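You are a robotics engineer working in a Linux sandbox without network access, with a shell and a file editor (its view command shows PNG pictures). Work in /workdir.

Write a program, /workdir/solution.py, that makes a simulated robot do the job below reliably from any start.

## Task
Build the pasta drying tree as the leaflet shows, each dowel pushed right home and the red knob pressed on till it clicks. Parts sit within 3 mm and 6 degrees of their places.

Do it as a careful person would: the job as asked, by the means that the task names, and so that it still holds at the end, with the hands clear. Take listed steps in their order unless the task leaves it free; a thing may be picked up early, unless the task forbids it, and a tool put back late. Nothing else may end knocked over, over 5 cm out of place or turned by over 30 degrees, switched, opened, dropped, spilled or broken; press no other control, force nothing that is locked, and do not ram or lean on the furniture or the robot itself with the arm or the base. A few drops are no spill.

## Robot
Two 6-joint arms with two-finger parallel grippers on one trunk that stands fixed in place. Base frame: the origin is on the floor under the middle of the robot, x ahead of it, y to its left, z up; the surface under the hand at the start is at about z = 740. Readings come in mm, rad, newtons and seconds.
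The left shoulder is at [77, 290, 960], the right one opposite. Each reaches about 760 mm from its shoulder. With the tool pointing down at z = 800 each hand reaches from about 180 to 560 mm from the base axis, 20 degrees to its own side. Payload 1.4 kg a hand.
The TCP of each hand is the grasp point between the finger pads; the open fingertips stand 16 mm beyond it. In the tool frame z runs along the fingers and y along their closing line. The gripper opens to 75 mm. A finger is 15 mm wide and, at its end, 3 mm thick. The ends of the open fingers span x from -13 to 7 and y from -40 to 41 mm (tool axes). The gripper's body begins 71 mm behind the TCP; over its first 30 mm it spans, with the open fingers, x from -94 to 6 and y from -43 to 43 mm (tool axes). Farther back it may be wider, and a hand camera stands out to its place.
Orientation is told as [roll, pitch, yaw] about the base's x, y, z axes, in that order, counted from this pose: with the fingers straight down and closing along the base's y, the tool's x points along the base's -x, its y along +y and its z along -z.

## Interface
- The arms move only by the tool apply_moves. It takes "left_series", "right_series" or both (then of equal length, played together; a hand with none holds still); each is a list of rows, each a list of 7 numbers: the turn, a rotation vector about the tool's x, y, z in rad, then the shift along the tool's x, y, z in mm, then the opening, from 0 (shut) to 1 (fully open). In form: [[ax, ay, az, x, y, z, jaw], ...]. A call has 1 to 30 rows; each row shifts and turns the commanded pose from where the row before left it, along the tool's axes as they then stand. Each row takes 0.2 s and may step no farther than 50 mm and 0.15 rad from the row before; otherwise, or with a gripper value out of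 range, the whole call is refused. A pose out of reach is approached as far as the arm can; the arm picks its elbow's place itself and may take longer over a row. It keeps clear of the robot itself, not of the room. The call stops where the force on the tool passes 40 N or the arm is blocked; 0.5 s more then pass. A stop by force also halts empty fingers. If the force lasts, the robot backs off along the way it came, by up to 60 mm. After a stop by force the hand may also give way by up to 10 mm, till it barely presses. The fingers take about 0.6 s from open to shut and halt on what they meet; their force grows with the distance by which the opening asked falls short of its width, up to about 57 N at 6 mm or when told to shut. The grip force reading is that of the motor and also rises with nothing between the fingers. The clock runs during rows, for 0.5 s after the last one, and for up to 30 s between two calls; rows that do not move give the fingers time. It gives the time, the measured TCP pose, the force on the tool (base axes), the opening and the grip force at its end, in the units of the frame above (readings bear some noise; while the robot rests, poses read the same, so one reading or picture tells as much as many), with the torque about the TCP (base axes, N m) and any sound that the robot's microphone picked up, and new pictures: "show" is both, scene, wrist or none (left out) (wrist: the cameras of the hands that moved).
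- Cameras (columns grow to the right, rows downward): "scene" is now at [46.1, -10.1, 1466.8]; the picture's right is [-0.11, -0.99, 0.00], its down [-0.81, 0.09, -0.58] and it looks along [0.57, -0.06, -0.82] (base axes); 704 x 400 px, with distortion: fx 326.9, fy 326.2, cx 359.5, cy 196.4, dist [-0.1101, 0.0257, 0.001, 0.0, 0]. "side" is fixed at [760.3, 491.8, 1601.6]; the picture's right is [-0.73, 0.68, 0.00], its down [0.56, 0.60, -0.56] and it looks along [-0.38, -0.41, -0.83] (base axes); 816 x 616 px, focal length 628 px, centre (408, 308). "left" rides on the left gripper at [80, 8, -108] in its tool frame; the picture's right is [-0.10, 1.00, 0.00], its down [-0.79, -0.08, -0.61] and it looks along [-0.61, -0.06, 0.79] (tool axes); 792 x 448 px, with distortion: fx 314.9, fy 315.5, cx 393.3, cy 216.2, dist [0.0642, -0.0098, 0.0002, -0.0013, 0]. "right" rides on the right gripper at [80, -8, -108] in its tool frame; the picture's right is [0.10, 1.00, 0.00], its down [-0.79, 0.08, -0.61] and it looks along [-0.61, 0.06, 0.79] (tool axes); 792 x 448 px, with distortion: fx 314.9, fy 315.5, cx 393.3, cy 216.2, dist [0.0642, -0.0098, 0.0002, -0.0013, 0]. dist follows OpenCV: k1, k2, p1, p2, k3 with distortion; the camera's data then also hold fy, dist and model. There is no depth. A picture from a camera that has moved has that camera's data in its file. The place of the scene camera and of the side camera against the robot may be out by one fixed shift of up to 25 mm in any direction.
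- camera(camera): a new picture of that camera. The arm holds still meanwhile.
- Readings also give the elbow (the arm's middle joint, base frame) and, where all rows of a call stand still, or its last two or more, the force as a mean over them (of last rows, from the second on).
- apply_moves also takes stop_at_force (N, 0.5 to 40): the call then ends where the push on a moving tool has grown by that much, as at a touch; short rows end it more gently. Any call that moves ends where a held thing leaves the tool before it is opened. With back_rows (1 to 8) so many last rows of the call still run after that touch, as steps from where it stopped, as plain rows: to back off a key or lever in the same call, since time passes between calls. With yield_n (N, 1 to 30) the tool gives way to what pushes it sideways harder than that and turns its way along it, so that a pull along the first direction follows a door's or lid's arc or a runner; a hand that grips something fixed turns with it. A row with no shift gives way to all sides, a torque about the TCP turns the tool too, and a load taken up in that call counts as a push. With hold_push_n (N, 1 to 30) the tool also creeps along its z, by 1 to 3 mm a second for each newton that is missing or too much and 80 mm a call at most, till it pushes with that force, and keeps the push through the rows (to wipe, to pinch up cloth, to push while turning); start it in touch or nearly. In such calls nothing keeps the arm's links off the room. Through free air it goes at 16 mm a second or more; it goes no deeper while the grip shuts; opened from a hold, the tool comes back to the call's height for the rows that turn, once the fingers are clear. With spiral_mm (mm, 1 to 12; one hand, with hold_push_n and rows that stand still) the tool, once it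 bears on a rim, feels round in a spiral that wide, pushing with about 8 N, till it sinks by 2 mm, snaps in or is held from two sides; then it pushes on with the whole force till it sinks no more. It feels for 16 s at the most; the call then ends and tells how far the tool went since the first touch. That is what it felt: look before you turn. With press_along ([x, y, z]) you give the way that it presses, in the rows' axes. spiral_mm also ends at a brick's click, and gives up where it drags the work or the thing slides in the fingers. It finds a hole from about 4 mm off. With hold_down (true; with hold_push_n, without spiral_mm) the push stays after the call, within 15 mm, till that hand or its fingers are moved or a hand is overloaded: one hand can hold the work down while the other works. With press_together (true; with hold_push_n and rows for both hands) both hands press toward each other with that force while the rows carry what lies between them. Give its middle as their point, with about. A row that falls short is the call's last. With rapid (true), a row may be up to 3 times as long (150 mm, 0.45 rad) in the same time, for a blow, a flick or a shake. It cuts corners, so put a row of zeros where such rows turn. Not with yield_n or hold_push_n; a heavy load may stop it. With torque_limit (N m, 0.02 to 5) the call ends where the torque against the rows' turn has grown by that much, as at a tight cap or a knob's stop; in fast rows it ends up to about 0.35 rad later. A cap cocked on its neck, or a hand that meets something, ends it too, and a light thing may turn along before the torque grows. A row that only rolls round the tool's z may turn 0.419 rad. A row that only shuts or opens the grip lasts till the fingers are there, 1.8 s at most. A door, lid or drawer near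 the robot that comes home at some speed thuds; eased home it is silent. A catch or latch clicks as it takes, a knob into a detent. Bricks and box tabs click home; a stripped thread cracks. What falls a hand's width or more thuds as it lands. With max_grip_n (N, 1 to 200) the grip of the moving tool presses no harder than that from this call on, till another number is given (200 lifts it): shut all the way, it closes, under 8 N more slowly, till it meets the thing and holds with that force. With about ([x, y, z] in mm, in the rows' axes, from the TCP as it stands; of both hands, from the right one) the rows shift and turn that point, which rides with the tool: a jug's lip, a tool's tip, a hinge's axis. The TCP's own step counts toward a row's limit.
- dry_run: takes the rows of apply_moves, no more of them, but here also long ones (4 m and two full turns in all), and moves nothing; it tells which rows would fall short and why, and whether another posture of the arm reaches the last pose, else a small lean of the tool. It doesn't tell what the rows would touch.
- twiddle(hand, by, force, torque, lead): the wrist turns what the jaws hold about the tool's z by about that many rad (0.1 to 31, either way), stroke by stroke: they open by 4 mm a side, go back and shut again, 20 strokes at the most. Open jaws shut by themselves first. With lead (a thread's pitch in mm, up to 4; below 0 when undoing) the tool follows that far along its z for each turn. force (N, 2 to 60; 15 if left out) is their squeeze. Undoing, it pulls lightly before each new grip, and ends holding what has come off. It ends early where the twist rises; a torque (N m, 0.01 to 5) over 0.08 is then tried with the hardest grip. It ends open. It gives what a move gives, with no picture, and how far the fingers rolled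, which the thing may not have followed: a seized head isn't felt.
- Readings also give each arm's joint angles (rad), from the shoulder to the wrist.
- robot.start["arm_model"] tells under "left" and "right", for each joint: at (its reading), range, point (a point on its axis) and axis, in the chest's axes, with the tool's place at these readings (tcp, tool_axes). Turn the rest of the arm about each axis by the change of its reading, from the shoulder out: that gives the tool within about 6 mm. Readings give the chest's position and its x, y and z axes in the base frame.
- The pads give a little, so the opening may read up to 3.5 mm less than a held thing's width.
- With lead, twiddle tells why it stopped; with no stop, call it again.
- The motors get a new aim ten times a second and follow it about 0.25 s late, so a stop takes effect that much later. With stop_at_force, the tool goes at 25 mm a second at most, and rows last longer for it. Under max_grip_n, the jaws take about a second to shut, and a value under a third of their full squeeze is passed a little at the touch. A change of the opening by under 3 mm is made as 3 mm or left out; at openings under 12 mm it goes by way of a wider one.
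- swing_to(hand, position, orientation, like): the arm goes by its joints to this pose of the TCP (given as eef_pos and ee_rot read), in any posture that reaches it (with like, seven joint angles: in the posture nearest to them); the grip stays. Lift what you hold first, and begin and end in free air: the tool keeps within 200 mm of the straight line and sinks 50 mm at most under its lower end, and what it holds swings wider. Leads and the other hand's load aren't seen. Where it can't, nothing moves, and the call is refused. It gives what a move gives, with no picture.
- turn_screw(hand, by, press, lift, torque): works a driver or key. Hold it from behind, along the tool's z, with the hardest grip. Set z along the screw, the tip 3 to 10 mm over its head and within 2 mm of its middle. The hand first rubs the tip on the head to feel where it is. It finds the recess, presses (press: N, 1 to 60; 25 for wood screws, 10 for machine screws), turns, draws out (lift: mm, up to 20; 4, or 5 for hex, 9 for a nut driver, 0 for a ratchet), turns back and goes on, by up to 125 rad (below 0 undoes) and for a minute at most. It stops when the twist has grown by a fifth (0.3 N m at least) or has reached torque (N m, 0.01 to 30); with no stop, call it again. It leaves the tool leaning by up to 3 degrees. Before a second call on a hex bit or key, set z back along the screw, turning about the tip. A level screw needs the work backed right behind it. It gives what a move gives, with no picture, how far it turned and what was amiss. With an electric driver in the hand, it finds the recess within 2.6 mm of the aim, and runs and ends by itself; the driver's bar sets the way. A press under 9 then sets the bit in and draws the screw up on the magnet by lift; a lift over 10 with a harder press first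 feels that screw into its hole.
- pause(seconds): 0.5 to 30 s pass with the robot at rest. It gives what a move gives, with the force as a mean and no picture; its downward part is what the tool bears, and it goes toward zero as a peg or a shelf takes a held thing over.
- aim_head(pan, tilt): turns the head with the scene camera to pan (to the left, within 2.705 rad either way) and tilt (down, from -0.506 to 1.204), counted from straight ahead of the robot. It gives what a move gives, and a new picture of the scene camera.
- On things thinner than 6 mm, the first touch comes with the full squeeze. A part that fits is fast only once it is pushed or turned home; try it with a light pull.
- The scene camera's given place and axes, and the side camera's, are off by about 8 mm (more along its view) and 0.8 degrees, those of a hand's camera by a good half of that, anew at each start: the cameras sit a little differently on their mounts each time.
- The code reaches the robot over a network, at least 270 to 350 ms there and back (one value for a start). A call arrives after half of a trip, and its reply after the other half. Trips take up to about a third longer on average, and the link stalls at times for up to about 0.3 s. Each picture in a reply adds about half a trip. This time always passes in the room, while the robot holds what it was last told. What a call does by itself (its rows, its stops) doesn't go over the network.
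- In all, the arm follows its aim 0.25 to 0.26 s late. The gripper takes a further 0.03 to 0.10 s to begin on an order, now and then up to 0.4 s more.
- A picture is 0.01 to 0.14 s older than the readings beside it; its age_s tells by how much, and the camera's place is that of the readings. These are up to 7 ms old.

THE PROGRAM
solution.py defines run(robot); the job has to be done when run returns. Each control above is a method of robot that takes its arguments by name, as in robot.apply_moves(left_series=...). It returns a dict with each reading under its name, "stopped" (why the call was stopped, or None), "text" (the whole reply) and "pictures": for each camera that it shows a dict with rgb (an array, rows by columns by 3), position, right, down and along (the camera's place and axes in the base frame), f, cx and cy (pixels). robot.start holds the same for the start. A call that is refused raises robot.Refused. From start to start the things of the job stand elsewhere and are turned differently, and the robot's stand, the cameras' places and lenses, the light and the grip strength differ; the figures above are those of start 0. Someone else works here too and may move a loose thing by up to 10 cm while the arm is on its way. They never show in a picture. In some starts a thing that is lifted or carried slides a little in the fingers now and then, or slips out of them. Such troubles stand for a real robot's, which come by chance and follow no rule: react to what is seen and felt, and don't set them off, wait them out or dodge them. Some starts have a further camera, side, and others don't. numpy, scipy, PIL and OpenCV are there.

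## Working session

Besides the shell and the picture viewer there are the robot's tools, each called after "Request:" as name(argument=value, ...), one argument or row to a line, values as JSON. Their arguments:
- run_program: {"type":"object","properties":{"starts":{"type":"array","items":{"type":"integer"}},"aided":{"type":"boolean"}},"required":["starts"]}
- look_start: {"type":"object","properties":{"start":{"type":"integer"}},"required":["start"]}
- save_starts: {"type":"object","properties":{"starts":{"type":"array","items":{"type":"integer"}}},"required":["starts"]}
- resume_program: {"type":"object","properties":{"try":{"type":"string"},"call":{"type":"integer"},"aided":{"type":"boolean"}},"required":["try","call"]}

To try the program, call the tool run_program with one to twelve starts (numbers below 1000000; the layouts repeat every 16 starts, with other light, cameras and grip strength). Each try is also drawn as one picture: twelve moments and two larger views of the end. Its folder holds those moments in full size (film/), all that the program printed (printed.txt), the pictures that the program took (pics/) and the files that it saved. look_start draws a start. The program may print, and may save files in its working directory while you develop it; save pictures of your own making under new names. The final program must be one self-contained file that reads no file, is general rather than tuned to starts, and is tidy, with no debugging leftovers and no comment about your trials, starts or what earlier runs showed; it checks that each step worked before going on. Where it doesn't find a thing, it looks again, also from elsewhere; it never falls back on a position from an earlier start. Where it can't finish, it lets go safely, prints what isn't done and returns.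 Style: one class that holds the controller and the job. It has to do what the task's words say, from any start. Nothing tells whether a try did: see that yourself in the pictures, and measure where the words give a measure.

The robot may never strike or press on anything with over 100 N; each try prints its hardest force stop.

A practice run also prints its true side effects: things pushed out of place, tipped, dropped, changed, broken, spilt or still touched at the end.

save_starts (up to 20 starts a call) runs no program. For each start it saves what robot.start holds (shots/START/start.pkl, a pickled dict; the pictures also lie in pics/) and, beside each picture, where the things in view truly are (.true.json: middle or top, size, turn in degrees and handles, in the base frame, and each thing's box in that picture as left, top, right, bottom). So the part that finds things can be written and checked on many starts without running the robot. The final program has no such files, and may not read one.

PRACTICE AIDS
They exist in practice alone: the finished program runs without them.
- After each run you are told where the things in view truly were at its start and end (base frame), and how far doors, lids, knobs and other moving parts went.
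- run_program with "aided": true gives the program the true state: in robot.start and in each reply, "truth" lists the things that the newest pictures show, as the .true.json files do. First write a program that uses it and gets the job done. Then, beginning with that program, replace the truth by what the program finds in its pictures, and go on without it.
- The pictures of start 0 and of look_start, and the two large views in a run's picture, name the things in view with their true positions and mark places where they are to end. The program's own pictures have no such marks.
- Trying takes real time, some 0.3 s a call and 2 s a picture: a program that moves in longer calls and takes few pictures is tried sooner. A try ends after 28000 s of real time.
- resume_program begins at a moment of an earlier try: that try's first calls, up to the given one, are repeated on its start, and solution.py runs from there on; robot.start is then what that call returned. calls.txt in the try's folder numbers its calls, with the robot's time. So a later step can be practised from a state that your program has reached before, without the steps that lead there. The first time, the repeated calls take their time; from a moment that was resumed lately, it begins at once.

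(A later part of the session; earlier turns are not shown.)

```bash
cd /workdir/dev; cat src/70_steps* src/75_carry*
```

```text
    # ------------------------------------------------------------------------------------------ getting ready

    def get_ready(self):
        """Parks the hands, measures where their cameras sit, and finds the table."""
        for hand in HANDS:
            views = [view_of(hand, self.robot.start['pictures'][hand])]
            self.travel(hand, joints_at(hand, shift(z=20) @ glide(self.pose(f'{hand} hand'), PARK[hand], [0.5])[0]))
            views.append(self.photo(hand))
            self.park(hand)
            self.find_mount(hand, views + [self.photo(hand)])
        self.find_table(self.overview(0.0))
        self.survey()

    def overview(self, pan):
        view = view_of('scene', self.robot.aim_head(pan=pan, tilt=1.0)['pictures']['scene'])
        self.values['neck'] = view.given
        return view

    def survey(self):
        """Parks the free hands, and looks over the table till every part is found. What is nowhere else is on its seat."""
        for hand in HANDS:
            self.park(hand)
        for pan in (0.0, -0.35, 0.35):
            view = self.overview(pan)
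            self.doubt(self.see([view]), self.loose())
            self.pick_out(view)
            if not any(KINDS[name].tracked for name in self.lost):
                break
        self.lost -= set(filter(self.on_seat, self.lost))
        if pan:
            self.overview(0.0)

    def glance(self):
        """Looks whether a loose part has been moved meanwhile, and if so, where to."""
        self.doubt(self.see([self.photo('scene')]), self.loose())
        if any(KINDS[name].tracked for name in self.lost):
            self.survey()

    def free_hands(self):
        return [hand for hand in HANDS if hand not in self.taken]

    def inspect(self, name):
        """Takes a close look at a thing with a hand's camera."""
        middle = carry(self.pose(name), KINDS[name].middle)
        for hand in sorted(self.free_hands(), key=lambda hand: length(middle - SHOULDER[hand])):
            if length(self.pose(f'{OTHER[hand]} hand')[:3, 3] - middle) < 350:
                self.park(OTHER[hand])
            if self.watch(hand, middle + (0, 0, 0.5 * KINDS[name].middle[2]), 240, 0.45, self.riders(name)):
                view = self.photo(hand)
                self.jog(name, 4, 2)
                seen = self.see([view])
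                if name in POSTS and seen.get(name, 0) > FOUND:
                    self.find_turn(name, [view])
                    seen = self.see([view], [name])
                if seen.get(name, 0) > FOUND:
                    self.unchecked.discard(name)
                    return
        self.lost.add(name)
        raise RuntimeError(f'the {KINDS[name].label} is not where it was')

    def make_sure(self, name):
        """Sees to it that the place of a thing is known from close by."""
        if name not in self.things():
            self.survey()
        if name not in self.things():
            raise RuntimeError(f'the {KINDS[name].label} is nowhere to be seen')
        if name in self.unchecked:
            self.inspect(name)

    def follow(self, names, *cameras):
        """Looks, allowing for the named things' having slid a little. Gives those of them that are not to be found."""
        views = [self.photo(camera) for camera in cameras]
        carried = [name for name in names if self.parents[name] not in (None, *KINDS) and self.riders(name) == [name]]
        seen = self.see(views, [part for part in self.parts() if part not in carried])
        for name in [name for name in names if seen.get(name, 1) <= FOUND]:
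            root = [node for node in self.lineage(name) if node in KINDS][-1]
            if self.parents[root] is None:
                self.jog(root, 10, 6)
            else:
                self.loosen(root, spread(6, 7))
            if self.on_seat(name):
                self.loosen(name, spread((0.3, 0.3, 8), 1))
            seen.update(self.see(views, self.riders(root)))
        seen.update({name: self.refit(name, views) for name in carried})
        return [name for name in names if seen.get(name, 1) <= FOUND]

    def confirm(self, names, *cameras):
        """Looks, and gives up the step unless the named things are where they were thought to be."""
        missing = self.follow(names, *cameras)
        self.lost.update(name for name in missing if self.parents[name] is None or self.on_seat(name))
        if missing:
            raise RuntimeError(f'the {KINDS[missing[0]].label} is not where it was')

    # ------------------------------------------------------------------------------------------ planning

    def ease(self, hand, holds, opening, layout, away, touch=()):
        """The cost of each of these poses for a hand that comes along its fingers, and can go by the vector away."""
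        joints = self.posture(hand, np.array([holds, holds @ shift(z=-STAND_OFF), frame(away) @ holds]))
        costs, reached = np.full(holds.shape[:-2], np.inf), leeway(joints).min(0) > 0.02
        if reached.any():
            room = self.room(hand, joints[:2, reached], opening, layout, touch=touch).min(0)
            costs[reached] = np.where(room > 1, strain(joints[:, reached]).mean(0) + np.clip(10 - room, 0, None) / 10, np.inf)
        for bad in self.bad_holds:
            costs += 2 * (np.abs((holds - bad) * (60, 60, 60, 1)).max((-1, -2)) < 8)
        return costs

    def plan(self, name, goals, costs=0.0, away=LIFT * Z, hands=HANDS, grips=None, pose=None):
        """The best hand and grip for taking a thing to one of the goals, or None. costs are added by goal and grip."""
        grips, twins, plans = grips or GRIPS[name], KINDS[name].twins, []
        pose = self.pose(name) if pose is None else pose
        for hand in [hand for hand in self.free_hands() if hand in hands]:
            taking = self.ease(hand, (pose @ twins)[:, None] @ grips.poses, grips.opening, {**self.layout(), name: pose}, LIFT * Z, [name])
            if np.isfinite(taking).any():
                putting = costs + self.ease(hand, goals[:, None] @ grips.poses, grips.opening, self.layout(name), away)
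                totals = grips.costs + taking.min(0) + putting.min(0)
                best = np.argmin(totals)
                plans.append(Box(hand=hand, grip=grips.poses[best], width=grips.widths[best], opening=grips.opening, cost=totals[best],
                                 twin=twins[np.argmin(taking[:, best])], goal=np.argmin(putting[:, best])))
        return min((plan for plan in plans if np.isfinite(plan.cost)), key=lambda plan: plan.cost, default=None)

    def clearance(self, balls, layout):
        """How far sets of balls keep from the things of a layout and from the table's edge."""
        gaps = [gap_to_box(balls, pose @ centre, half) for name, pose in layout.items() for centre, half in KINDS[name].boxes]
        return np.min(gaps + [(self.inside_table(balls) - balls[..., 3]).min(-1) + 20, gap_to_box(balls, *ROBOT_PLATE)], 0)

    def free_places(self, name):
        """Poses in which a thing can rest off the building site, the handiest first."""
        x, y, turns = mesh(np.arange(230, 560, 30), np.arange(-500, 301, 30), np.arange(0, 360, 30) * DEGREE)
        stance = STANCES[name][0][0]
        poses = shift(x, y, TABLE) @ spin(Z, turns) @ shift(*-carry(stance, KINDS[name].middle)[:2]) @ stance
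        balls = place_balls(poses, KINDS[name].balls)
        room = self.clearance(balls, self.layout(name))
        free = (room > 30) & ((length(balls[..., :2] - self.site) - balls[..., 3]).min(-1) > KEEP_OFF.get(name, SITE_RADIUS) + 10)
        shoulder = SHOULDER[PUSHER if name in DOWELS else HOLDER]
        costs = (np.abs(length(np.c_[x, y] - shoulder[:2]) - 330) / 60 + np.clip(80 - room, 0, None) / 20
                 + length(np.c_[x, y] - self.pose(name)[:2, 3]) / 300)
        return poses[[k for k in np.argsort(costs, kind='stable') if free[k]]]

    # ------------------------------------------------------------------------------------------ carrying

    def take_hold(self, name, plan):
        """Closes a hand on a thing, looking at it on the way in."""
        hand = plan.hand
        self.park(OTHER[hand])
        self.relabel(name, plan.twin)
        self.jaw[hand] = plan.opening
        self.travel(hand, self.posture(hand, self.pose(name) @ plan.grip @ shift(z=-STAND_OFF)))
        self.confirm([name], hand)
        self.slide(hand, self.pose(name) @ plan.grip @ shift(z=-22))
        self.confirm([name], hand)
        self.bad_holds.append(self.pose(name) @ plan.grip)
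        self.nudge(hand, self.pose(name) @ plan.grip, 1.2)
        if length(self.miss(f'{hand} hand', name, plan.grip)[:3]) > 6:
            raise RuntimeError(f'the hand does not get to the {KINDS[name].label}')
        self.taken[hand] = Box(name=name, plan=plan, origin=self.pose(name), join=None)
        self.set_jaws(hand, 0.0)
        if not self.holds(hand):
            raise RuntimeError(f'the fingers missed the {KINDS[name].label}')
        self.bad_holds.pop()

    def holds(self, hand):
        width = self.taken[hand].plan.width
        return width - 5 < self.gap[hand] < width + 3

    def check_load(self, hand, *cameras):
        """Makes sure that a thing is still in the fingers, and measures how it lies in them."""
        name = self.taken[hand].name
        if not self.holds(hand):
            raise RuntimeError(f'the {KINDS[name].label} has slipped out')
        self.loosen(name, spread(1.5, 1.5))
        self.confirm([name], *cameras)

    def can_put(self, hand, poses):
        """At which of these poses the hand can leave the thing that it holds, as that now lies in the fingers."""
        held = self.taken[hand]
        joints = self.posture(hand, self.holding(hand, poses))
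        return self.room(hand, joints, held.plan.opening, self.layout(held.name)) > 0

    def check_grip(self, hand, pose):
        """Gives up the step if a thing has slid so far in the fingers that it cannot be put at this pose."""
        held = self.taken[hand]
        slid = twist_of(self.values[held.name] @ held.plan.grip)
        if length(slid * (1, 1, 1, 50, 50, 50)) > 6 and not self.can_put(hand, pose):
            raise RuntimeError(f'the {KINDS[held.name].label} has slid too far in the fingers')

    def pick_up(self, name, plan):
        self.take_hold(name, plan)
        self.hang(name, f'{plan.hand} hand')
        self.nudge(plan.hand, shift(z=LIFT) @ self.pose(f'{plan.hand} hand'), 5.0)
        self.check_load(plan.hand, plan.hand)

    def let_go(self, hand):
        """Opens the fingers and draws them back."""
        self.set_jaws(hand, self.taken.pop(hand).plan.opening)
        self.slide(hand, self.pose(f'{hand} hand') @ shift(z=-STAND_OFF), 20)
        self.trim[hand] = np.zeros(6)

    def holding(self, hand, pose):
        """The pose of a hand at which the thing that it holds has this pose."""
        return pose @ inverse(self.values[self.taken[hand].name])

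    def ground(self, name, pose):
        """Tells the filter that a thing now rests on the table, as high and as level as at this pose."""
        self.uproot(name, None)
        self.loosen(name, spread(2, 2))
        upright = np.abs(pose[2, :3]) > 0.7
        self.pin(name, None, pose, np.where(upright, 0.05, 1e3), np.where(upright, 1e3, 0.03))

    def set_down(self, hand, pose):
        """Puts a held thing down. One that has slid too far for that is righted by its touching down."""
        held = self.taken[hand]
        self.travel(hand, self.posture(hand, shift(z=LIFT) @ pose @ held.plan.grip))
        self.loosen(held.name, spread(1.5, 1.5))
        self.follow([held.name], hand)
        goal = self.holding(hand, pose) if self.can_put(hand, pose) else pose @ held.plan.grip
        self.nudge(hand, shift(z=6) @ goal, 1.5)
        self.slide(hand, shift(z=-3) @ goal, 5)
        self.follow([held.name], hand)
        self.ground(held.name, pose)
        self.let_go(hand)
        self.confirm([held.name], hand)

    def is_handy(self, name, pose):
        """Whether a part that lay at this pose could be taken from there to where it belongs."""
        goals = shift(*self.site, TABLE + HEIGHTS[name]) @ SPINS if name in HEIGHTS else pose[None]
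        hands = [PUSHER] if name in DOWELS else [HOLDER] if name == 'knob' else HANDS
        return self.plan(name, goals, hands=hands, pose=pose) is not None

    def put_aside(self, name):
        """Moves a thing to a free place, a handy one if possible."""
        self.make_sure(name)
        places = self.free_places(name)[:240]
        for first in range(0, len(places), 12):
            goals = places[first:first + 12]
            goals = goals[[self.is_handy(name, goal) for goal in goals]]
            plan = self.plan(name, goals) if len(goals) else None
            if plan:
                break
        else:
            goals = places
            plan = self.plan(name, goals) if len(goals) else None
        if plan is None:
            return self.tow(name)
        self.pick_up(name, plan)
        self.set_down(plan.hand, goals[plan.goal])

    def hooks(self, hand, name, end):
        """The best way for a fingertip to get behind one end of a bar and draw it towards the site: its cost and poses."""
        pose, (centre, half) = self.pose(name), KINDS[name].boxes[0]
        outward = end * pose[:3, np.argmax(half)]
        far = np.cross(Z, outward) * np.sign(np.cross(Z, outward) @ (pose[:3, 3] - (*BEST_SITE, TABLE)))
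        corner = carry(pose, centre[:3, 3]) + half.max() * outward + np.median(half) * far
        insets, sides, yaws, pitches, rolls = mesh((-4, 0, 6, 15), (-1, 1), *(np.arange(*span) * DEGREE for span in (
            (-42, 43, 7), (-40, 81, 5), (-75, 76, 15))))
        holds = (frame(corner + 16 * far - np.outer(insets, outward)) @ hand_down(pitches, heading(corner - SHOULDER[hand]) + yaws)
                 @ spin(Z, rolls) @ shift(-2, sides * (FULL_GAP / 2 + 1), -13))
        moves = np.array([14 * outward + LIFT * Z, 14 * outward, 0 * Z, -30 * far - 22 * outward, -130 * far - 50 * outward])
        reached = np.flatnonzero(leeway(self.posture(hand, frame(moves[:2, None]) @ holds)).min(0) > 0.03)
        reached = reached[self.room(hand, self.posture(hand, holds[reached]), FULL_GAP, {name: pose}) > 0]
        ways = frame(moves[:, None]) @ holds[reached]
        joints = self.posture(hand, ways)
        room = self.room(hand, joints, FULL_GAP, self.layout(name)).min(0)
        costs = np.where(room > 4, strain(joints).mean(0) + np.clip(10 - room, 0, None) / 4 - insets[reached] / 5, np.inf)
        return (costs.min(), hand, inverse(pose) @ ways[:, np.argmin(costs)]) if len(costs) else (np.inf, hand, None)

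    def tow(self, name):
        """Draws a bar that no hand can grip away, with a fingertip hooked behind one of its ends."""
        ways = [self.hooks(hand, name, end) for hand in self.free_hands() for end in (-1, 1) if name in ('foot', 'cross')]
        cost, hand, way = min(ways, key=lambda entry: entry[0], default=(np.inf, None, None))
        if not np.isfinite(cost):
            raise RuntimeError(f'no hand reaches the {KINDS[name].label}')
        self.park(OTHER[hand])
        self.jaw[hand] = FULL_GAP
        self.travel(hand, self.posture(hand, self.pose(name) @ way[0]))
        self.confirm([name], hand)
        self.nudge(hand, self.pose(name) @ way[1], 1.5)
        self.confirm([name], hand)
        way = self.pose(name) @ way
        self.lost.add(name)
        for pose in (*way[2:], shift(z=LIFT) @ way[-1]):
            self.slide(hand, pose, 8)

    def fetch(self, name, goals, **options):
        """Picks a thing up with a grip that suits one of the goals; if need be it is first laid down more handily."""
        for _ in range(5):
            self.make_sure(name)
            plan = self.plan(name, goals, **options)
            if plan:
                self.pick_up(name, plan)
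                return plan
            self.put_aside(name)
        raise RuntimeError(f'there is no grip on the {KINDS[name].label}')
```

```bash
cd /workdir/dev; cat src/80_join* src/85_job* src/90_run*; cat rs.sh build.sh ed.py replay.py multi.py debug.py
```

```text
    # ------------------------------------------------------------------------------------------ joining

    def miss(self, name, base, place):
        """How a part lies off a place on its base, along and about the axes of that place."""
        return twist_of(inverse(self.pose(base) @ place) @ self.pose(name))

    def is_home(self, name, base):
        """The knob is home once it has clicked, and any other part once it is seen to be."""
        miss = self.miss(name, base, self.seats[name])
        deep = self.snapped and miss[2] < 5 if name == 'knob' else miss[2] < 2.2
        return deep and length(miss[:2]) < 2.5 and length(miss[3:5]) < 4 * DEGREE

    def line_up(self, hand, name, base, place, tolerance):
        """Steers a held part to a place on its base, by what both hands' cameras see.

        Every try has the same run-up, so that the joints' friction repeats itself and can be trimmed away.
        """
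        ends = self.posture(hand, self.holding(hand, self.pose(base) @ place @ shift(z=(0, 10))))
        run_up = np.copysign(np.maximum(np.abs(ends[1] - ends[0]), 0.016), ends[1] - ends[0])
        for attempt in range(7):
            self.check_grip(hand, self.pose(base) @ self.seats[name])
            goal = self.posture(hand, self.holding(hand, self.pose(base) @ place))
            start = goal + self.trim[hand] - JOINT_FRICTION * np.sign(run_up) + run_up
            self.send({hand: np.vstack([self.paced(hand, start[None], 15), start - np.outer((0, 0.5, 1), run_up)])})
            self.trim[hand] = self.trim[hand] + np.clip(goal - self.joints[hand], -0.03, 0.03) / (attempt + 1.2)
            self.loosen(name, spread(0.2, 0.1))
            self.confirm([name, base], *HANDS)
            if length(self.miss(name, base, place) * (1, 1, 0.15, 20, 20, 20)) < tolerance * (1 + attempt / 10):
                break

    def feel(self, name, base):
        """Looks at a part that is being pushed, when it and its base may have given way. Gives how far it is from home."""
        if self.parents['foot'] is None:
            self.jog('foot', 0.5, 0.3)
        self.rattle()
        for hand in self.taken:
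            self.loosen(f'{hand} hand', spread(1.5, 0.7))
            self.loosen(self.taken[hand].name, spread(0.5, 0.5))
        self.confirm([name, base], *HANDS)
        return self.miss(name, base, self.seats[name])[2]

    def enter(self, hand, name, join):
        """Gets the end of a held part into its joint. If it stops on the rim, it backs off and aims a little aside."""
        seat = self.seats[name]
        for aside in ((0, 0), (0, 0), (0.7, 0), (-0.7, 0), (0, 0.7), (0, -0.7)):
            self.line_up(hand, name, join.base, shift(z=join.high) @ seat @ shift(*aside, join.depth + 6), join.play)
            axis = (self.pose(join.base) @ seat)[:3, 2]
            way = self.miss(name, join.base, seat)[2] - join.depth + 6
            for step in (way, 6):
                self.advance(hand, -step * axis)
                if self.feel(name, join.base) < join.depth - 3:
                    return
            self.advance(hand, (way + 10) * axis)
        raise RuntimeError(f'the {KINDS[name].label} does not go in')

    def press(self, hand, name, join):
        """Pushes a part home with a growing force, keeping it in line. A hand that holds the base pushes back."""
        rest, seat = self.pose(join.base), self.seats[name]
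        home, grips = rest @ seat, {each: self.holding(each, frame()) for each in self.taken}
        left, force, bias = self.miss(name, join.base, seat)[2], 0.4 * join.firm, np.zeros(6)

        def push(force, height):
            postures = {each: self.posture(each, rest @ grip) for each, grip in grips.items()}
            postures[hand] = self.posture(hand, home @ shift(z=height) @ grips[hand]) + bias
            self.lean(postures, home[:3, 3], {each: (-force if each == hand else force) * home[:3, 2] for each in grips})

        while force <= STRONGEST_PUSH and not (self.snapped if name == 'knob' else left <= 1.0):
            push(force, max(left - 14, -3))
            before, left = left, self.feel(name, join.base)
            in_line = self.posture(hand, self.pose(join.base) @ seat @ shift(z=left) @ grips[hand])
            bias += 0.6 * np.clip(in_line - self.joints[hand], -0.05, 0.05)
            force += 0.0 if before - left > 5 else 3.0
        self.put(name, join.base, seat @ shift(z=max(left - 1, 0)), spread((0.4, 0.4, 3), (1.5, 1.5, 2)))
        push(min(STRONGEST_PUSH, max(join.firm, force + 3)), -2)
        self.relax()

    def regrip(self, name, join, costs, hands):
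        """Takes hold again of a part that is on its seat but not home."""
        twins = inverse(self.seats[name]) @ join.seats
        alike = np.abs(twins[:, None] - KINDS[name].twins).max((2, 3)).min(1, keepdims=True) < 1e-6
        plan = self.plan(name, self.pose(name) @ twins, np.where(alike, costs, np.inf), np.zeros(3), hands)
        if plan is None:
            raise RuntimeError(f'there is no grip on the {KINDS[name].label}')
        plan.twin, self.seats[name] = twins[plan.goal], join.seats[plan.goal]
        self.take_hold(name, plan)
        self.hang(name, f'{plan.hand} hand')
        return plan.hand

    def bring(self, name, join, costs, hands):
        """Fetches a part and holds it before its joint."""
        seats, away = self.pose(join.base) @ join.seats, shift(z=join.depth + 35)
        plan = self.fetch(name, seats, costs=costs, away=away[2, 3] * seats[0, :3, 2], hands=hands)
        self.seats[name], self.snapped = join.seats[plan.goal], False
        self.travel(plan.hand, self.posture(plan.hand, self.holding(plan.hand, self.pose(join.base) @ self.seats[name] @ away)))
        return plan.hand

    def mount(self, name, join, costs=0.0, hands=HANDS):
        """Puts a part on its base, pushes it home, and looks whether it is."""
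        base = join.base
        hand = (self.regrip if self.on_seat(name) else self.bring)(name, join, costs, hands)
        self.taken[hand].join = join
        if OTHER[hand] not in self.taken:
            self.watch(OTHER[hand], carry(self.pose(base) @ self.seats[name], join.depth * Z), 190, 0.7, [name, base], join.depth + 45)
        self.check_load(hand, *HANDS)
        if self.miss(name, base, self.seats[name])[2] > join.depth:
            self.enter(hand, name, join)
        self.press(hand, name, join)
        self.let_go(hand)
        self.feel(name, base)
        if not self.is_home(name, base):
            raise RuntimeError(f'the {KINDS[name].label} is not home')
        self.placed[name] = join

    # ------------------------------------------------------------------------------------------ the dowels

    def turn_tree(self, hole):
        """Turns the tree, stroke by stroke, till a hole faces the pushing hand, and takes hold of the post behind it."""
        for _ in range(8):
            now = self.pose('drilled')
            turn = wrapped(PUSH_HEADING - heading((now @ MOUTHS[hole])[:3, 2]))
            faces, back = abs(turn) < 9 * DEGREE, self.site - now[:2, 3]
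            stroke = 0.0 if faces else np.clip(1.05 * turn, -52 * DEGREE, 52 * DEGREE)
            goal = shift(*back * min(1.0, 8 / max(length(back), 1e-3))) @ now @ spin(Z, stroke)
            if HOLDER not in self.taken:
                plan = self.plan('drilled', goal[None], away=np.zeros(3), hands=[HOLDER], grips=steadying_grips([hole] if faces else range(8)))
                if plan is None:
                    raise RuntimeError('there is no grip on the tree')
                self.take_hold('drilled', plan)
                self.uproot('drilled', f'{HOLDER} hand')
                self.rattle()
                self.check_load(HOLDER, HOLDER)
                if faces:
                    return
            self.slide(HOLDER, self.holding(HOLDER, goal))
            self.relax()
            self.release_tree()
        raise RuntimeError('the tree does not turn')

    def release_tree(self):
        self.rattle()
        now = self.pose('foot')
        self.ground('foot', shift(*now[:2, 3], TABLE) @ spin(Z, heading(now[:3, 0])))
        self.let_go(HOLDER)
        self.confirm(['drilled'], HOLDER)

    def pushing_costs(self, seats, grips):
        """For each seat and grip: how far the pusher's joints give, and how much the two arms' aims would clash."""
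        joints = self.posture(PUSHER, seats[:, None] @ grips.poses)
        costs, reached = np.full(joints.shape[:-1], np.inf), leeway(joints) > 0
        joints, point, force = joints[reached], seats[0, :3, 3], STRONGEST_PUSH * seats[0, :3, 2]
        leads = {PUSHER: self.lead(PUSHER, joints, point, -force), HOLDER: self.lead(HOLDER, self.joints[HOLDER], point, force)}
        gaps = [gap_to_balls(hand_balls(arm_at(PUSHER, joints + share * leads[PUSHER]).tool, grips.opening * (share == 0)),
                             hand_balls(arm_at(HOLDER, self.joints[HOLDER] + share * leads[HOLDER]).tool, self.gap[HOLDER]))
                for share in np.linspace(0, 1, 9)]
        costs[reached] = (6 * np.abs(leads[PUSHER]).max(-1) + np.clip(-5 - np.min(gaps, 0), 0, None) / 6 + np.clip(25 - gaps[0], 0, None) / 6
                          + 10 * np.clip(-0.1 - leeway(joints + leads[PUSHER]), 0, None))
        return costs

    def choose_dowel(self, seats, costs):
        """The nearest of the loose dowels that the pushing hand can take."""
        spare = sorted((name for name in self.loose() if name in DOWELS),
                       key=lambda name: length(carry(self.pose(name), DOWEL.middle) - SHOULDER[PUSHER]))
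        if not spare:
            raise RuntimeError('no dowel is to be seen')
        return next((name for name in spare if self.plan(name, seats, costs, np.zeros(3), [PUSHER])), spare[0])

    def add_dowel(self, hole):
        if HOLDER not in self.taken:
            self.make_sure('foot')
            self.clear_site()
        self.turn_tree(hole)
        join = DOWEL_JOINS[hole]
        seats = self.pose('drilled') @ join.seats
        costs = self.pushing_costs(seats, GRIPS[DOWELS[0]])
        self.mount(next(filter(self.on_seat, DOWELS), None) or self.choose_dowel(seats, costs), join, costs, [PUSHER])

    # ------------------------------------------------------------------------------------------ the steps

    def choose_site(self):
        """Picks where the tree is to stand: handy for both arms, clear of the fixed things, with few parts in the way."""
        self.make_sure('foot')
        sites = np.column_stack(mesh(np.arange(360, 451, 10), np.arange(-140, 11, 10))).astype(float)
        middles = np.array([[[*site, TABLE, 0]] for site in sites])
        layout = self.layout()
        fixed = {name: pose for name, pose in layout.items() if name in ('rack', 'leaflet', *DOWELS)}
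        costs = length((sites - BEST_SITE) / (30, 45)) ** 2 + np.clip(SITE_RADIUS - self.clearance(middles, fixed), 0, None) / 3
        for name, distance in KEEP_OFF.items():
            costs += 0.4 * (length(sites - layout[name][:2, 3]) < distance)
        self.site = sites[np.argmin(costs)]

    def clear_site(self, *but):
        """Moves the loose parts that are in the tree's way, or that would be out of reach once it stands."""
        for name in [name for name in self.loose() if name not in ('foot', 'cross', *but)]:
            pose = self.pose(name)
            if name in DOWELS and pose[2, 3] > TABLE + RACK_HEIGHT - 5:
                continue
            distance = length(carry(pose, KINDS[name].balls[:, :3])[:, :2] - self.site).min()
            if distance < KEEP_OFF.get(name, SITE_RADIUS) or not self.is_handy(name, pose):
                self.put_aside(name)

    def lay_foot(self):
        """Clears the site and lays the foot bar on it."""
        for name in ('cross', *POSTS, 'knob'):
            if name not in self.things():
                self.make_sure(name)
        self.choose_site()
        self.clear_site()
        turns = np.arange(0, 360, 10) * DEGREE
        goals = shift(*self.site, TABLE) @ spin(Z, turns)
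        if self.clearance(place_balls(goals, FOOT.balls), self.layout('foot')).max() < 20:
            self.put_aside('cross')
        room = self.clearance(place_balls(goals, FOOT.balls), self.layout('foot'))
        costs = np.where(room > 15, np.clip(50 - room, 0, None) / 25 + 0.5 * np.cos(turns - PUSH_HEADING) ** 2, np.inf)
        plan = self.fetch('foot', goals, costs=costs[:, None])
        self.set_down(plan.hand, goals[plan.goal])

    def add_part(self, name):
        if HOLDER in self.taken:
            self.release_tree()
        self.glance()
        self.make_sure('foot')
        if name == 'cross' and name in self.loose() and length(self.pose('foot')[:2, 3] - self.site) > 25:
            self.lay_foot()
        self.clear_site(name)
        costs = 0.0
        if name == 'drilled':
            holes = self.pose('plain') @ JOINS[name].seats @ MOUTHS[0]
            costs = 0.3 * np.abs(wrapped(heading(holes[:, :3, 2]) - PUSH_HEADING))[:, None]
        self.mount(name, JOINS[name], costs)

    def steps(self):
        steps = [('finding the parts', self.get_ready), ('the foot bar', self.lay_foot)]
        steps += [(f'the {KINDS[name].label}', partial(self.add_part, name)) for name in ('cross', *POSTS)]
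        steps += [(f'dowel {hole + 1}', partial(self.add_dowel, hole)) for hole in range(8)]
        return steps + [('the knob', partial(self.add_part, 'knob'))]

    def give_back(self, hand):
        """Lets go of a thing where that is safe: on the table, in its joint, or back where it was taken from."""
        name, join = self.taken[hand].name, self.taken[hand].join
        miss = self.miss(name, join.base, self.seats[name]) if join else np.full(6, np.inf)
        entered = join.depth - miss[2] if length(miss[:2]) < 6 else -np.inf
        if self.parents[name] != f'{hand} hand':
            self.let_go(hand)
        elif self.riders(name) != [name]:
            self.release_tree()
        elif entered > 11 or not self.holds(hand):
            self.hang(name, join.base if entered > 3 else None)
            self.loosen(name, spread(2, 2))
            self.lost.update([] if entered > 3 else [name])
            self.let_go(hand)
        else:
            if entered > -30:
                self.taken[hand].join = None
                self.advance(hand, (entered + 35) * (self.pose(join.base) @ self.seats[name])[:3, 2])
            self.set_down(hand, self.taken[hand].origin)

    def recover(self):
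        """Frees both hands after a failed step, and looks anew where everything is."""
        self.relax()
        for hand in (PUSHER, HOLDER):
            if hand in self.taken:
                self.give_back(hand)
            self.withdraw(hand)
        self.unchecked.update(self.loose())
        self.survey()

    def attempt(self, label, step):
        for tried in range(TRIES):
            try:
                if tried:
                    self.recover()
                step()
                return True
            except Exception as trouble:
                print(f'Trouble with {label}: {trouble}')
        return False

    def finish(self):
        """Leaves the hands empty and clear of the work."""
        if self.taken:
            self.recover()
        for hand in HANDS:
            self.park(hand)

    def run(self):
        steps = self.steps()
        for number, (label, step) in enumerate(steps):
            if not self.attempt(label, step):
                print('Not done: ' + ', '.join(label for label, _ in steps[number:]) + '.')
                break
        self.attempt('clearing the hands', self.finish)


def run(robot):
    Job(robot).run()
#!/bin/bash
# rs.sh RUN CALL LABEL : build for resuming; without arguments a whole run
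cd /workdir/dev; cp script_run.py script.py
[ -n "$1" ] && sed -i "s|^RESUME = None|RESUME = ('$1/state_$(printf %04d $2).pkl', '$3')|" script.py
./build.sh debug
#!/bin/bash
# build.sh [debug]
cd /workdir/dev
cat src/[1-8]*.py > main.py
if [ "$1" = debug ]; then (cat main.py; grep -v '^exec(open' debug.py; cat script.py) > ../solution.py; else cat main.py src/9*.py > ../solution.py; fi
import glob
def _p(path):
    return (glob.glob(f'/workdir/dev/src/{path}*.py') or ['/workdir/dev/'+path])[0]
def sub(path, old, new, count=1):
    path=_p(path)
    s=open(path).read(); assert old in s,(path,old[:70]); open(path,'w').write(s.replace(old,new,count))
def between(path, a, b, new):
    path=_p(path)
    s=open(path).read(); i=s.index(a); j=s.index(b,i) if b else len(s); open(path,'w').write(s[:i]+new+s[j:])
"""replay.py RUN CALL[_k] ... : redoes a look with the present code and draws it to /tmp/m.png"""
import sys,glob,time
from off import *
class Re(Job):
    def fit(s,sights):
        super().fit(sights)
        for x in sights:
            if len(x.picks): x.hits=(x.trust/(1+(x.errors/2)**4)).max(1)>0.25
    def support(s,name,sights):
        v=s.sup[name]=super().support(name,sights); s.first.setdefault(name,[Box(view=x.view,pixels=x.line.pixels,hits=x.hits) for x in sights]); s.final[name]=[Box(view=x.view,pixels=x.line.pixels,hits=x.hits) for x in sights]; return v
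def unpack(v):
    v=Box(**v); v.image=cv2.imdecode(v.image,1).astype(np.float32)
    red,_,blue=np.moveaxis(np.log(v.image+15),-1,0); v.tone=red-blue+0.5*np.minimum(blue,4.3); return v
def get(run,call):
    call=str(call); n,k=(call.split('_')+['1'])[:2]
    d=pickle.load(open(glob.glob(f'/workdir/runs/{run}/see_{int(n):04d}_{k}.pkl')[0],'rb'))
    j=Re.__new__(Re); j.__dict__.update(d['state']); j.sup={}; j.drawn=[]; j.first={}; j.final={}
    return j,[unpack(v) for v in d['views']],d['names'],d['truth']
def draw(j,views,z=2):
    out=[]
    for view in views:
        im=cv2.resize(np.clip(view.image,0,255).astype(np.uint8),None,fx=z,fy=z,interpolation=cv2.INTER_CUBIC)
        for xs in j.final.values():
            for x in xs:
                if x.view is view:
                    for p,hit in zip(x.pixels,x.hits):
                        cv2.circle(im,tuple(int(v) for v in np.round(((p+0.5)*z-0.5)*16)),14,(0,255,0) if hit else (255,0,255),-1,cv2.LINE_AA,4)
        out.append(im if view.camera=='scene' else im[::-1,::-1])
    return out
def show(ims,cols=2,width=1740):
    w=width//cols; h=int(w*448/792); W=np.zeros((h*((len(ims)+cols-1)//cols),w*cols,3),np.uint8)
    for k,im in enumerate(ims): W[h*(k//cols):h*(k//cols+1),w*(k%cols):w*(k%cols+1)]=cv2.resize(np.ascontiguousarray(im),(w,h),interpolation=cv2.INTER_AREA)
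    cv2.imwrite('/tmp/m.png',W[...,::-1])
def misses(j):
    return ' | '.join(f"{n} {j.miss(n,(JOINS[n].base if n in JOINS else 'drilled'),j.seats[n])[:3].round(1)}" for n in j.seats if n in j.things())
if __name__=='__main__':
    ims=[]
    for call in sys.argv[2:]:
        j,views,names,truth=get(sys.argv[1],call); t=time.time()
        seen=j.see(views,names)
        print(call,f'{time.time()-t:.1f}s',' '.join(f'{n.replace("dowel ","d")}={100*v:.0f}' for n,v in sorted(j.sup.items())))
        ims+=draw(j,views)
    show(ims,2 if len(ims)>1 else 1,1740 if len(ims)>1 else 1400)
"""multi.py RUN:CALL ... : like replay, over several runs"""
from replay import *
ims=[]
for a in sys.argv[1:]:
    run,call=a.split(':'); j,views,names,truth=get(run,call)
    seen=j.see(views,names)
    print(a,' '.join(f'{n.replace("dowel ","d")}={100*v:.0f}' for n,v in sorted(j.sup.items())))
    ims+=draw(j,views)
show(ims,2 if len(ims)>1 else 1,1740 if len(ims)>1 else 1400)

import pickle, time, traceback, resource
np.set_printoptions(precision=2, suppress=True, linewidth=200)
TRUE = {'pegged foot bar': 'foot', 'cross bar': 'cross', 'plain post': 'plain', 'drilled post': 'drilled', 'top knob': 'knob'}


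class Spy:
    def __init__(s, robot, job):
        s.robot, s.job, s.start, s.calls, s.Refused, s.pics = robot, job, robot.start, 0, robot.Refused, []
        s.truth, s.clock = robot.start.get('truth'), 0

    def __getattr__(s, name):
        def call(**k):
            r = getattr(s.robot, name)(**k)
            s.calls += 1
            s.clock = r.get('clock', s.clock)
            if r.get('truth'):
                s.truth = r['truth']
            for cam, p in r.get('pictures', {}).items():
                s.pics.append((s.calls, cam))
                if False:
                    pickle.dump(dict(picture=p, truth=r.get('truth'), state=s.job.state()), open(f'pic_{s.job.base + s.calls:04d}_{cam}.pkl', 'wb'))
            if r.get('stopped') or any(w in r.get('text', '').lower() for w in ('sound', 'click', 'thud', 'heard', 'short')):
                s.job.note('TEXT', [l for l in r['text'].split('\n') if not l.startswith(('left_', 'right_', 'chest', 'head', 'clock', 'left joints', 'right joints'))])
            return r
        return call


class Debug(Job):
    def __init__(s, robot, path=None):
        s.file, s.base = open('notes.txt', 'w'), 0
        if path:
            s.robot = Spy(robot, s); s.restore('/workdir/runs/' + path)
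        else:
            super().__init__(Spy(robot, s))

    def state(s):
        return {k: v for k, v in s.__dict__.items() if k not in ('robot', 'file', 'recover', 'steps')}

    def checkpoint(s, tag):
        if not hasattr(s, 'aim'): return
        state = s.state(); state['base'] = s.base + s.robot.calls
        pickle.dump(state, open(f'state_{state["base"]:04d}.pkl', 'wb'))
        s.note('CHECKPOINT', tag)

    def restore(s, path):
        s.__dict__.update(pickle.load(open(path, 'rb')))

    def note(s, *a):
        print(f'[{s.base + s.robot.calls} {s.robot.clock:.0f}s]', *a, file=s.file, flush=True)

    def support(s, name, sights):
        v = s.sup[name] = super().support(name, sights)
        return v

    def see(s, views, names=None):
        t = time.time(); s.sup = {}
        n = s.base + s.robot.calls; s.count = s.count + 1 if s.__dict__.get('seen_at') == n else 1; s.seen_at = n
        packed = [{**vars(v), 'tone': None, 'image': cv2.imencode('.png', np.clip(v.image + 0.5, 0, 255).astype(np.uint8), [16, 1])[1]} for v in views]
        pickle.dump(dict(state=s.state(), views=packed, names=names, truth=s.robot.truth), open(f'see_{n:04d}_{s.count}.pkl', 'wb'))
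        seen = super().see(views, names)
        s.note('see', ''.join(v.camera[0] for v in views), ' '.join(f'{n.replace("dowel ", "d")}={100*v:.0f}' for n, v in sorted(s.sup.items())),
               'MISSED' * any(v <= FOUND for v in seen.values()), *[n.replace('dowel ', 'd') for n in seen if seen[n] <= FOUND], f'{time.time() - t:.1f}s')
        return seen

    def follow(s, names, *cameras):
        s.asked = names; before = {n: s.values[n] for n in names}
        missing = super().follow(names, *cameras); s.asked = None
        for n in names:
            d = twist_of(inverse(before[n]) @ s.values[n])
            if length(d * (1, 1, 1, 80, 80, 0)) > 5 and s.parents[n]:
                s.note('SLID', n, d[:3].round(1), np.degrees(d[3:]).round(1), f'{s.sup.get(n, -1):.2f}')
        return missing

    def refit(s, name, views):
        s.merits = []; t = time.time(); v = super().refit(name, views)
        s.note('refit', name, f'{v:.2f} merit', ' '.join(f'{100*m:.0f}' for m in s.merits), f'{time.time() - t:.1f}s')
        return v

    def merit(s, sights):
        s.merits.append(Job.merit(sights)); return s.merits[-1]

    def tow(s, name):
        s.note('TOW', name); super().tow(name); s.note('true', [t for t in s.robot.truth or [] if TRUE.get(t['name']) == name])

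    def miss(s, name, base, place):
        m = super().miss(name, base, place)
        if name in DOWELS:
            R = (s.pose(base) @ place)[:3, :3]; U = np.c_[Z, np.cross(R[:, 2], Z), R[:, 2]].T @ R
        else:
            U = np.eye(3)
        text = f'miss {name} {(U @ m[:3]).round(1)} {np.degrees(U @ m[3:]).round(1)}'
        if text != s.__dict__.get('said'):
            s.note(text); s.said = text
        return m

    def attempt(s, label, step):
        s.note('STEP', label); s.checkpoint(label); t = time.time()
        def traced(f):
            def g():
                try:
                    f()
                except Exception as e:
                    s.fails = s.__dict__.get('fails', 0) + 1
                    s.note('FAIL', label, repr(e), ' < '.join(f'{x.name}:{x.lineno}' for x in traceback.extract_tb(e.__traceback__)[:0:-1][:7]))
                    s.checkpoint('failed')
                    if s.fails > MAXFAIL or not isinstance(e, RuntimeError):
                        raise SystemExit
                    raise
            return g
        s.recover = traced(lambda: Job.recover(s))
        ok = super().attempt(label, traced(step))
        del s.recover
        s.note('DONE', label, ok, f'{time.time() - t:.0f}s real', f'{time.process_time():.0f}s cpu', f'{resource.getrusage(0).ru_maxrss // 1024}MB')
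        return ok

    def take_hold(s, name, plan):
        g = plan.grip
        d = f'p{np.degrees(np.arcsin(-g[2,2])):.0f}@{g[2,3]:.0f}' if name in DOWELS else f'p{np.degrees(np.arccos(-g[2,2])):.0f} {g[:3,3].round()}'
        s.note('GRIP', name, plan.hand, d, f'cost {plan.cost:.1f}')
        super().take_hold(name, plan)
        s.note('gap', s.gap[plan.hand])

    def lean(s, postures, point, forces):
        super().lean(postures, point, forces)
        if any(length(f) for f in forces.values()):
            s.note('lean', ' '.join(f'{h} {length(f):.0f} felt {s.force[h] @ unit(f + 1e-9):.0f} err {np.abs(s.aim[h] - s.joints[h]).max():.2f}' for h, f in forces.items()))

    def feel(s, name, base):
        z = super().feel(name, base)
        s.note('true', s.depth(name, base))
        return z

    def depth(s, name, base):
        T = s.robot.truth or []
        post = [t for t in T if t['name'] == 'drilled post']
        if name in DOWELS and post:
            mine = carry(s.pose(name), DOWEL.middle)
            d = min((t for t in T if t['name'] == 'dowel'), key=lambda t: length(t['centre'] - mine), default=None)
            return d and f"r {length((np.array(d['centre']) - post[0]['centre'])[:2]):.1f} tilt {d['tilt']} post {post[0]['centre']} {post[0]['tilt']}"
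        return s.true(name, base)

    def true(s, name, base='foot'):
        T = {TRUE.get(t['name']): t for t in s.robot.truth or []}
        if name in T and base in T:
            return f"{np.array(T[name]['centre']) - T[base]['centre']} z{T[name]['foot_top_z']} yaw{T[name]['yaw'] - T[base]['yaw']} tilt{T[name]['tilt']}"

    def errors(s):
        out = []
        for t in s.robot.truth or []:
            name = TRUE.get(t['name'])
            if name in s.things():
                P = s.pose(name); c = carry(P, np.array([0, 0, t['size'][2] / 2]))
                out.append(f"{name} {c - t['centre']} {wrapped(np.degrees(heading(P[:3, 0])) - t['yaw'], 360 if name == 'drilled' else 180):.1f} tilt{t['tilt']}")
        s.note('errors', ' | '.join(out))


exec(open('/workdir/dev/script.py').read())
```

```bash
cd /workdir/dev; cat script_run.py; cat off.py forces.py fk.sh; ls ../runs; nproc; free -g; df -h /workdir
```

```text
MAXFAIL = 5
RESUME = None
def run(robot):
    j = Debug(robot, RESUME and RESUME[0])
    if RESUME:
        label = RESUME[1].lstrip('!'); j.fails = 0
        steps = j.steps(); steps = steps[[l for l, _ in steps].index(label):]
        if RESUME[1][0] == '!':
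            steps = [('recover', lambda: Job.recover(j))] + steps
        j.steps = lambda: steps
    try:
        j.run()
    except SystemExit:
        pass
from main import *
import pickle
np.set_printoptions(precision=2,suppress=True,linewidth=200)
def load(path):
    j=Job.__new__(Job); j.__dict__.update(pickle.load(open('/workdir/runs/'+path,'rb'))); return j
import re,sys,glob
for d in sorted(glob.glob(f'/workdir/runs/{sys.argv[1]}_start*'),key=lambda s:int(s.split('start')[1])):
    out=[];cur=None;f=0;est=None
    for l in open(d+'/notes.txt'):
        if 'STEP' in l:
            cur=[] if 'dowel' in l else None
            if cur is not None: out.append(cur)
            f=0
        if cur is None: continue
        m=re.search(r'lean right (\d+)',l)
        if m: f=int(m[1])
        m=re.search(r'miss dowel \d \[([^\]]*)\]',l)
        if m: est=float(m[1].split()[2])
        m=re.search(r'true r ([\d.]+)',l)
        if m and f: cur.append(f'{f}:{float(m[1])-84.3:.0f}'+(f'({est:.0f})' if abs(est-float(m[1])+84.3)>2 else ''))
    print(d.split('/')[-1]); [print('   ',' '.join(c)) for c in out]
#!/bin/bash
export OMP_NUM_THREADS=1 OPENBLAS_NUM_THREADS=1
echo "$@" | tr ' ' '\n' | xargs -P2 -n1 timeout 280 python3 fake.py | grep -v '^Not done' | sort -n
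032_start0
032_start1
032_start2
032_start3
032_start5
032_start9
033_start1
033_start10
033_start11
033_start13
033_start14
033_start3
033_start4
033_start5
033_start6
033_start7
033_start8
033_start9
035_start4
036_start12
036_start15
036_start16
036_start17
036_start18
036_start21
036_start22
036_start25
036_start26
036_start3
036_start30
036_start4
2
               total        used        free      shared  buff/cache   available
Mem:               3           0           3           0           0           3
Swap:              0           0           0
Filesystem      Size  Used Avail Use% Mounted on
/dev/vda        252G   12G   70G  15% /
```

```bash
cd /workdir/runs; for s in 3 25; do echo == $s; grep -E 'GRIP|FAIL|DONE|TEXT' 036_start$s/notes.txt | cut -c1-200; done
```

```text
== 3
[10 15s] DONE finding the parts True 43s real 8s cpu 233MB
[15 34s] GRIP knob right p20 [-2.  0. 26.] cost 0.2
[32 64s] GRIP foot right p22 [ 2. -0. 51.] cost 1.0
[52 96s] DONE the foot bar True 84s real 16s cpu 233MB
[55 102s] GRIP cross right p10 [  0. -45.  23.] cost 2.2
[132 214s] DONE the cross bar True 169s real 36s cpu 233MB
[136 226s] GRIP plain right p8 [ 1. -0. 68.] cost 0.4
[173 290s] DONE the plain post True 92s real 47s cpu 233MB
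[178 305s] GRIP drilled right p24 [  2.  -0. 138.] cost 0.2
[216 366s] DONE the drilled post True 122s real 59s cpu 233MB
[216 366s] GRIP drilled right p68 [  5.   0. 160.] cost 0.2
[231 395s] GRIP drilled right p68 [ 3.  3. 55.] cost 1.1
[243 414s] GRIP dowel 1 left p50@129 cost 4.5
[279 475s] DONE dowel 1 True 195s real 69s cpu 241MB
[284 488s] GRIP drilled right p68 [-0.  5. 70.] cost 0.5
[298 516s] GRIP dowel 3 left p50@129 cost 4.4
[333 573s] DONE dowel 2 True 229s real 78s cpu 258MB
[338 586s] GRIP drilled right p68 [-3.  3. 85.] cost 0.6
[350 612s] GRIP dowel 2 left p30@128 cost 5.2
[396 682s] DONE dowel 3 True 278s real 92s cpu 258MB
[401 695s] GRIP drilled right p60 [ -4.  -0. 100.] cost 0.5
[414 722s] GRIP dowel 6 left p50@129 cost 7.8
[475 818s] DONE dowel 4 True 385s real 116s cpu 290MB
[480 831s] GRIP drilled right p60 [ -3.  -3. 116.] cost 0.4
[493 858s] GRIP dowel 5 left p40@118 cost 8.3
[548 947s] DONE dowel 5 True 402s real 136s cpu 303MB
[553 960s] GRIP drilled right p68 [ -0.  -5. 130.] cost 0.4
[566 988s] GRIP dowel 7 left p15@126 cost 11.8
[630 1088s] DONE dowel 6 True 434s real 158s cpu 326MB
[635 1102s] GRIP drilled right p60 [  3.  -3. 146.] cost 0.5
[649 1135s] GRIP dowel 8 left p10@126 cost 14.0
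[678 1190s] TEXT ['stopped in row 4 (left hand): the held thing left the tool; the commanded pose is now the measured one']
[678 1190s] FAIL dowel 7 RuntimeError('stopped in row 4 (left hand): the held thing left the tool; the commanded pose is now the measured one') send:1113 < lean:1176 < lean:1931 < push:1579 < press:15
[698 1274s] GRIP dowel 4 left p50@179 cost 7.5
[711 1311s] FAIL dowel 7 RuntimeError('the fingers missed the dowel') take_hold:1379 < take_hold:1927 < pick_up:1408 < put_aside:1465 < clear_site:1713 < add_dowel:1684
[725 1354s] GRIP dowel 4 left p20@127 cost 6.4
[732 1368s] TEXT ['the left forearm leant on something, up to 13 N', 'stops so far: 1', 'stopped in row 2 (left hand): the arm was blocked (forearm on something outside); the commanded pose is now the
[732 1368s] FAIL dowel 7 RuntimeError('stopped in row 2 (left hand): the arm was blocked (forearm on something outside); the commanded pose is now the measured one') send:1113 < nudge:1154 < take_hold
[740 1396s] FAIL dowel 7 RuntimeError('no hand reaches the dowel') tow:1492 < tow:1890 < put_aside:1464 < clear_site:1713 < add_dowel:1684
[745 1425s] TEXT ['the left forearm leant on something, up to 11 N', 'stops so far: 2', 'stopped in row 11 (left hand): the arm was blocked (forearm on something outside); the commanded pose is now th
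[745 1425s] FAIL dowel 7 RuntimeError('stopped in row 11 (left hand): the arm was blocked (forearm on something outside); the commanded pose is now the measured one') send:1113 < travel:1136 < watch:1
[752 1452s] FAIL dowel 7 RuntimeError('the dowel is not where it was') inspect:1280 < make_sure:1289 < put_aside:1452 < clear_site:1713 < add_dowel:1684
== 25
[10 17s] DONE finding the parts True 44s real 8s cpu 236MB
[15 37s] GRIP plain right p16 [-1.  0. 68.] cost 0.3
[38 88s] GRIP knob right p20 [-2.  0. 26.] cost 0.2
[59 131s] GRIP foot left p14 [ 1. -0. 51.] cost 0.4
[84 175s] DONE the foot bar True 161s real 31s cpu 236MB
[87 179s] GRIP drilled right p40 [ -2.   2. 137.] cost 0.5
[142 332s] GRIP cross right p50 [ 0. 50. 21.] cost 2.8
[232 464s] FAIL the cross bar RuntimeError('the cross bar does not go in') enter:1568 < mount:1620 < add_part:1743
[256 526s] GRIP cross right p50 [ 0. 50. 21.] cost 2.7
[347 659s] DONE the cross bar True 593s real 90s cpu 236MB
[352 672s] GRIP plain right p8 [-0. -0. 68.] cost 0.5
[390 728s] DONE the plain post True 90s real 99s cpu 236MB
[394 735s] GRIP drilled right p32 [  0.   3. 137.] cost 0.6
[433 798s] DONE the drilled post True 122s real 107s cpu 236MB
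[433 798s] GRIP drilled right p68 [ 3.  3. 55.] cost 1.1
[450 837s] GRIP drilled right p68 [ 3.  3. 55.] cost 1.0
[461 852s] GRIP dowel 2 left p50@129 cost 4.3
[511 926s] DONE dowel 1 True 318s real 123s cpu 248MB
[516 938s] GRIP drilled right p68 [-0.  5. 70.] cost 0.5
[528 962s] GRIP dowel 3 left p50@129 cost 4.5
[563 1020s] DONE dowel 2 True 260s real 134s cpu 262MB
[568 1033s] GRIP drilled right p68 [-3.  3. 85.] cost 0.7
[580 1057s] GRIP dowel 5 left p50@129 cost 4.5
[626 1131s] DONE dowel 3 True 326s real 151s cpu 275MB
[631 1144s] GRIP drilled right p60 [ -4.  -0. 100.] cost 0.5
[644 1171s] GRIP dowel 8 left p50@129 cost 4.5
[686 1239s] DONE dowel 4 True 308s real 167s cpu 287MB
[691 1253s] GRIP drilled right p60 [ -3.  -3. 116.] cost 0.5
[705 1282s] GRIP dowel 6 left p50@129 cost 4.5
[740 1342s] DONE dowel 5 True 238s real 183s cpu 300MB
[745 1356s] GRIP drilled right p60 [ -0.  -4. 130.] cost 0.6
[758 1381s] GRIP dowel 7 left p40@128 cost 5.1
[813 1465s] DONE dowel 6 True 289s real 202s cpu 300MB
[818 1478s] GRIP drilled right p60 [  3.  -3. 146.] cost 0.5
[831 1505s] GRIP dowel 4 left p50@129 cost 7.5
[895 1613s] TEXT ['stopped in row 5 (left hand): the held thing left the tool; the commanded pose is now the measured one']
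[895 1613s] FAIL dowel 7 RuntimeError('stopped in row 5 (left hand): the held thing left the tool; the commanded pose is now the measured one') send:1113 < lean:1176 < lean:1931 < push:1579 < press:15
[908 1647s] GRIP drilled right p68 [  3.  -3. 145.] cost 0.4
[924 1682s] GRIP drilled right p68 [  3.  -3. 145.] cost 0.1
[932 1692s] GRIP dowel 4 left p50@139 cost 3.3
[974 1761s] DONE dowel 7 True 559s real 265s cpu 347MB
[979 1775s] GRIP drilled right p68 [  5.   0. 160.] cost 0.0
[993 1803s] GRIP dowel 1 left p50@129 cost 7.8
[1108 2028s] DONE dowel 8 True 515s real 358s cpu 361MB
[1115 2042s] GRIP knob right p30 [-2.  0. 26.] cost 0.1
[1124 2060s] FAIL the knob RuntimeError('the fingers missed the knob') take_hold:1379 < take_hold:1927 < pick_up:1408 < fetch:1510 < bring:1606 < mount:1614 < add_part:1743
[1135 2092s] GRIP knob right p30 [-2.  0. 26.] cost 0.1
[1178 2159s] TEXT ['heard: snap']
[1186 2169s] DONE the knob True 146s real 382s cpu 361MB
[1188 2183s] DONE clearing the hands True 5s real 382s cpu 361MB
```

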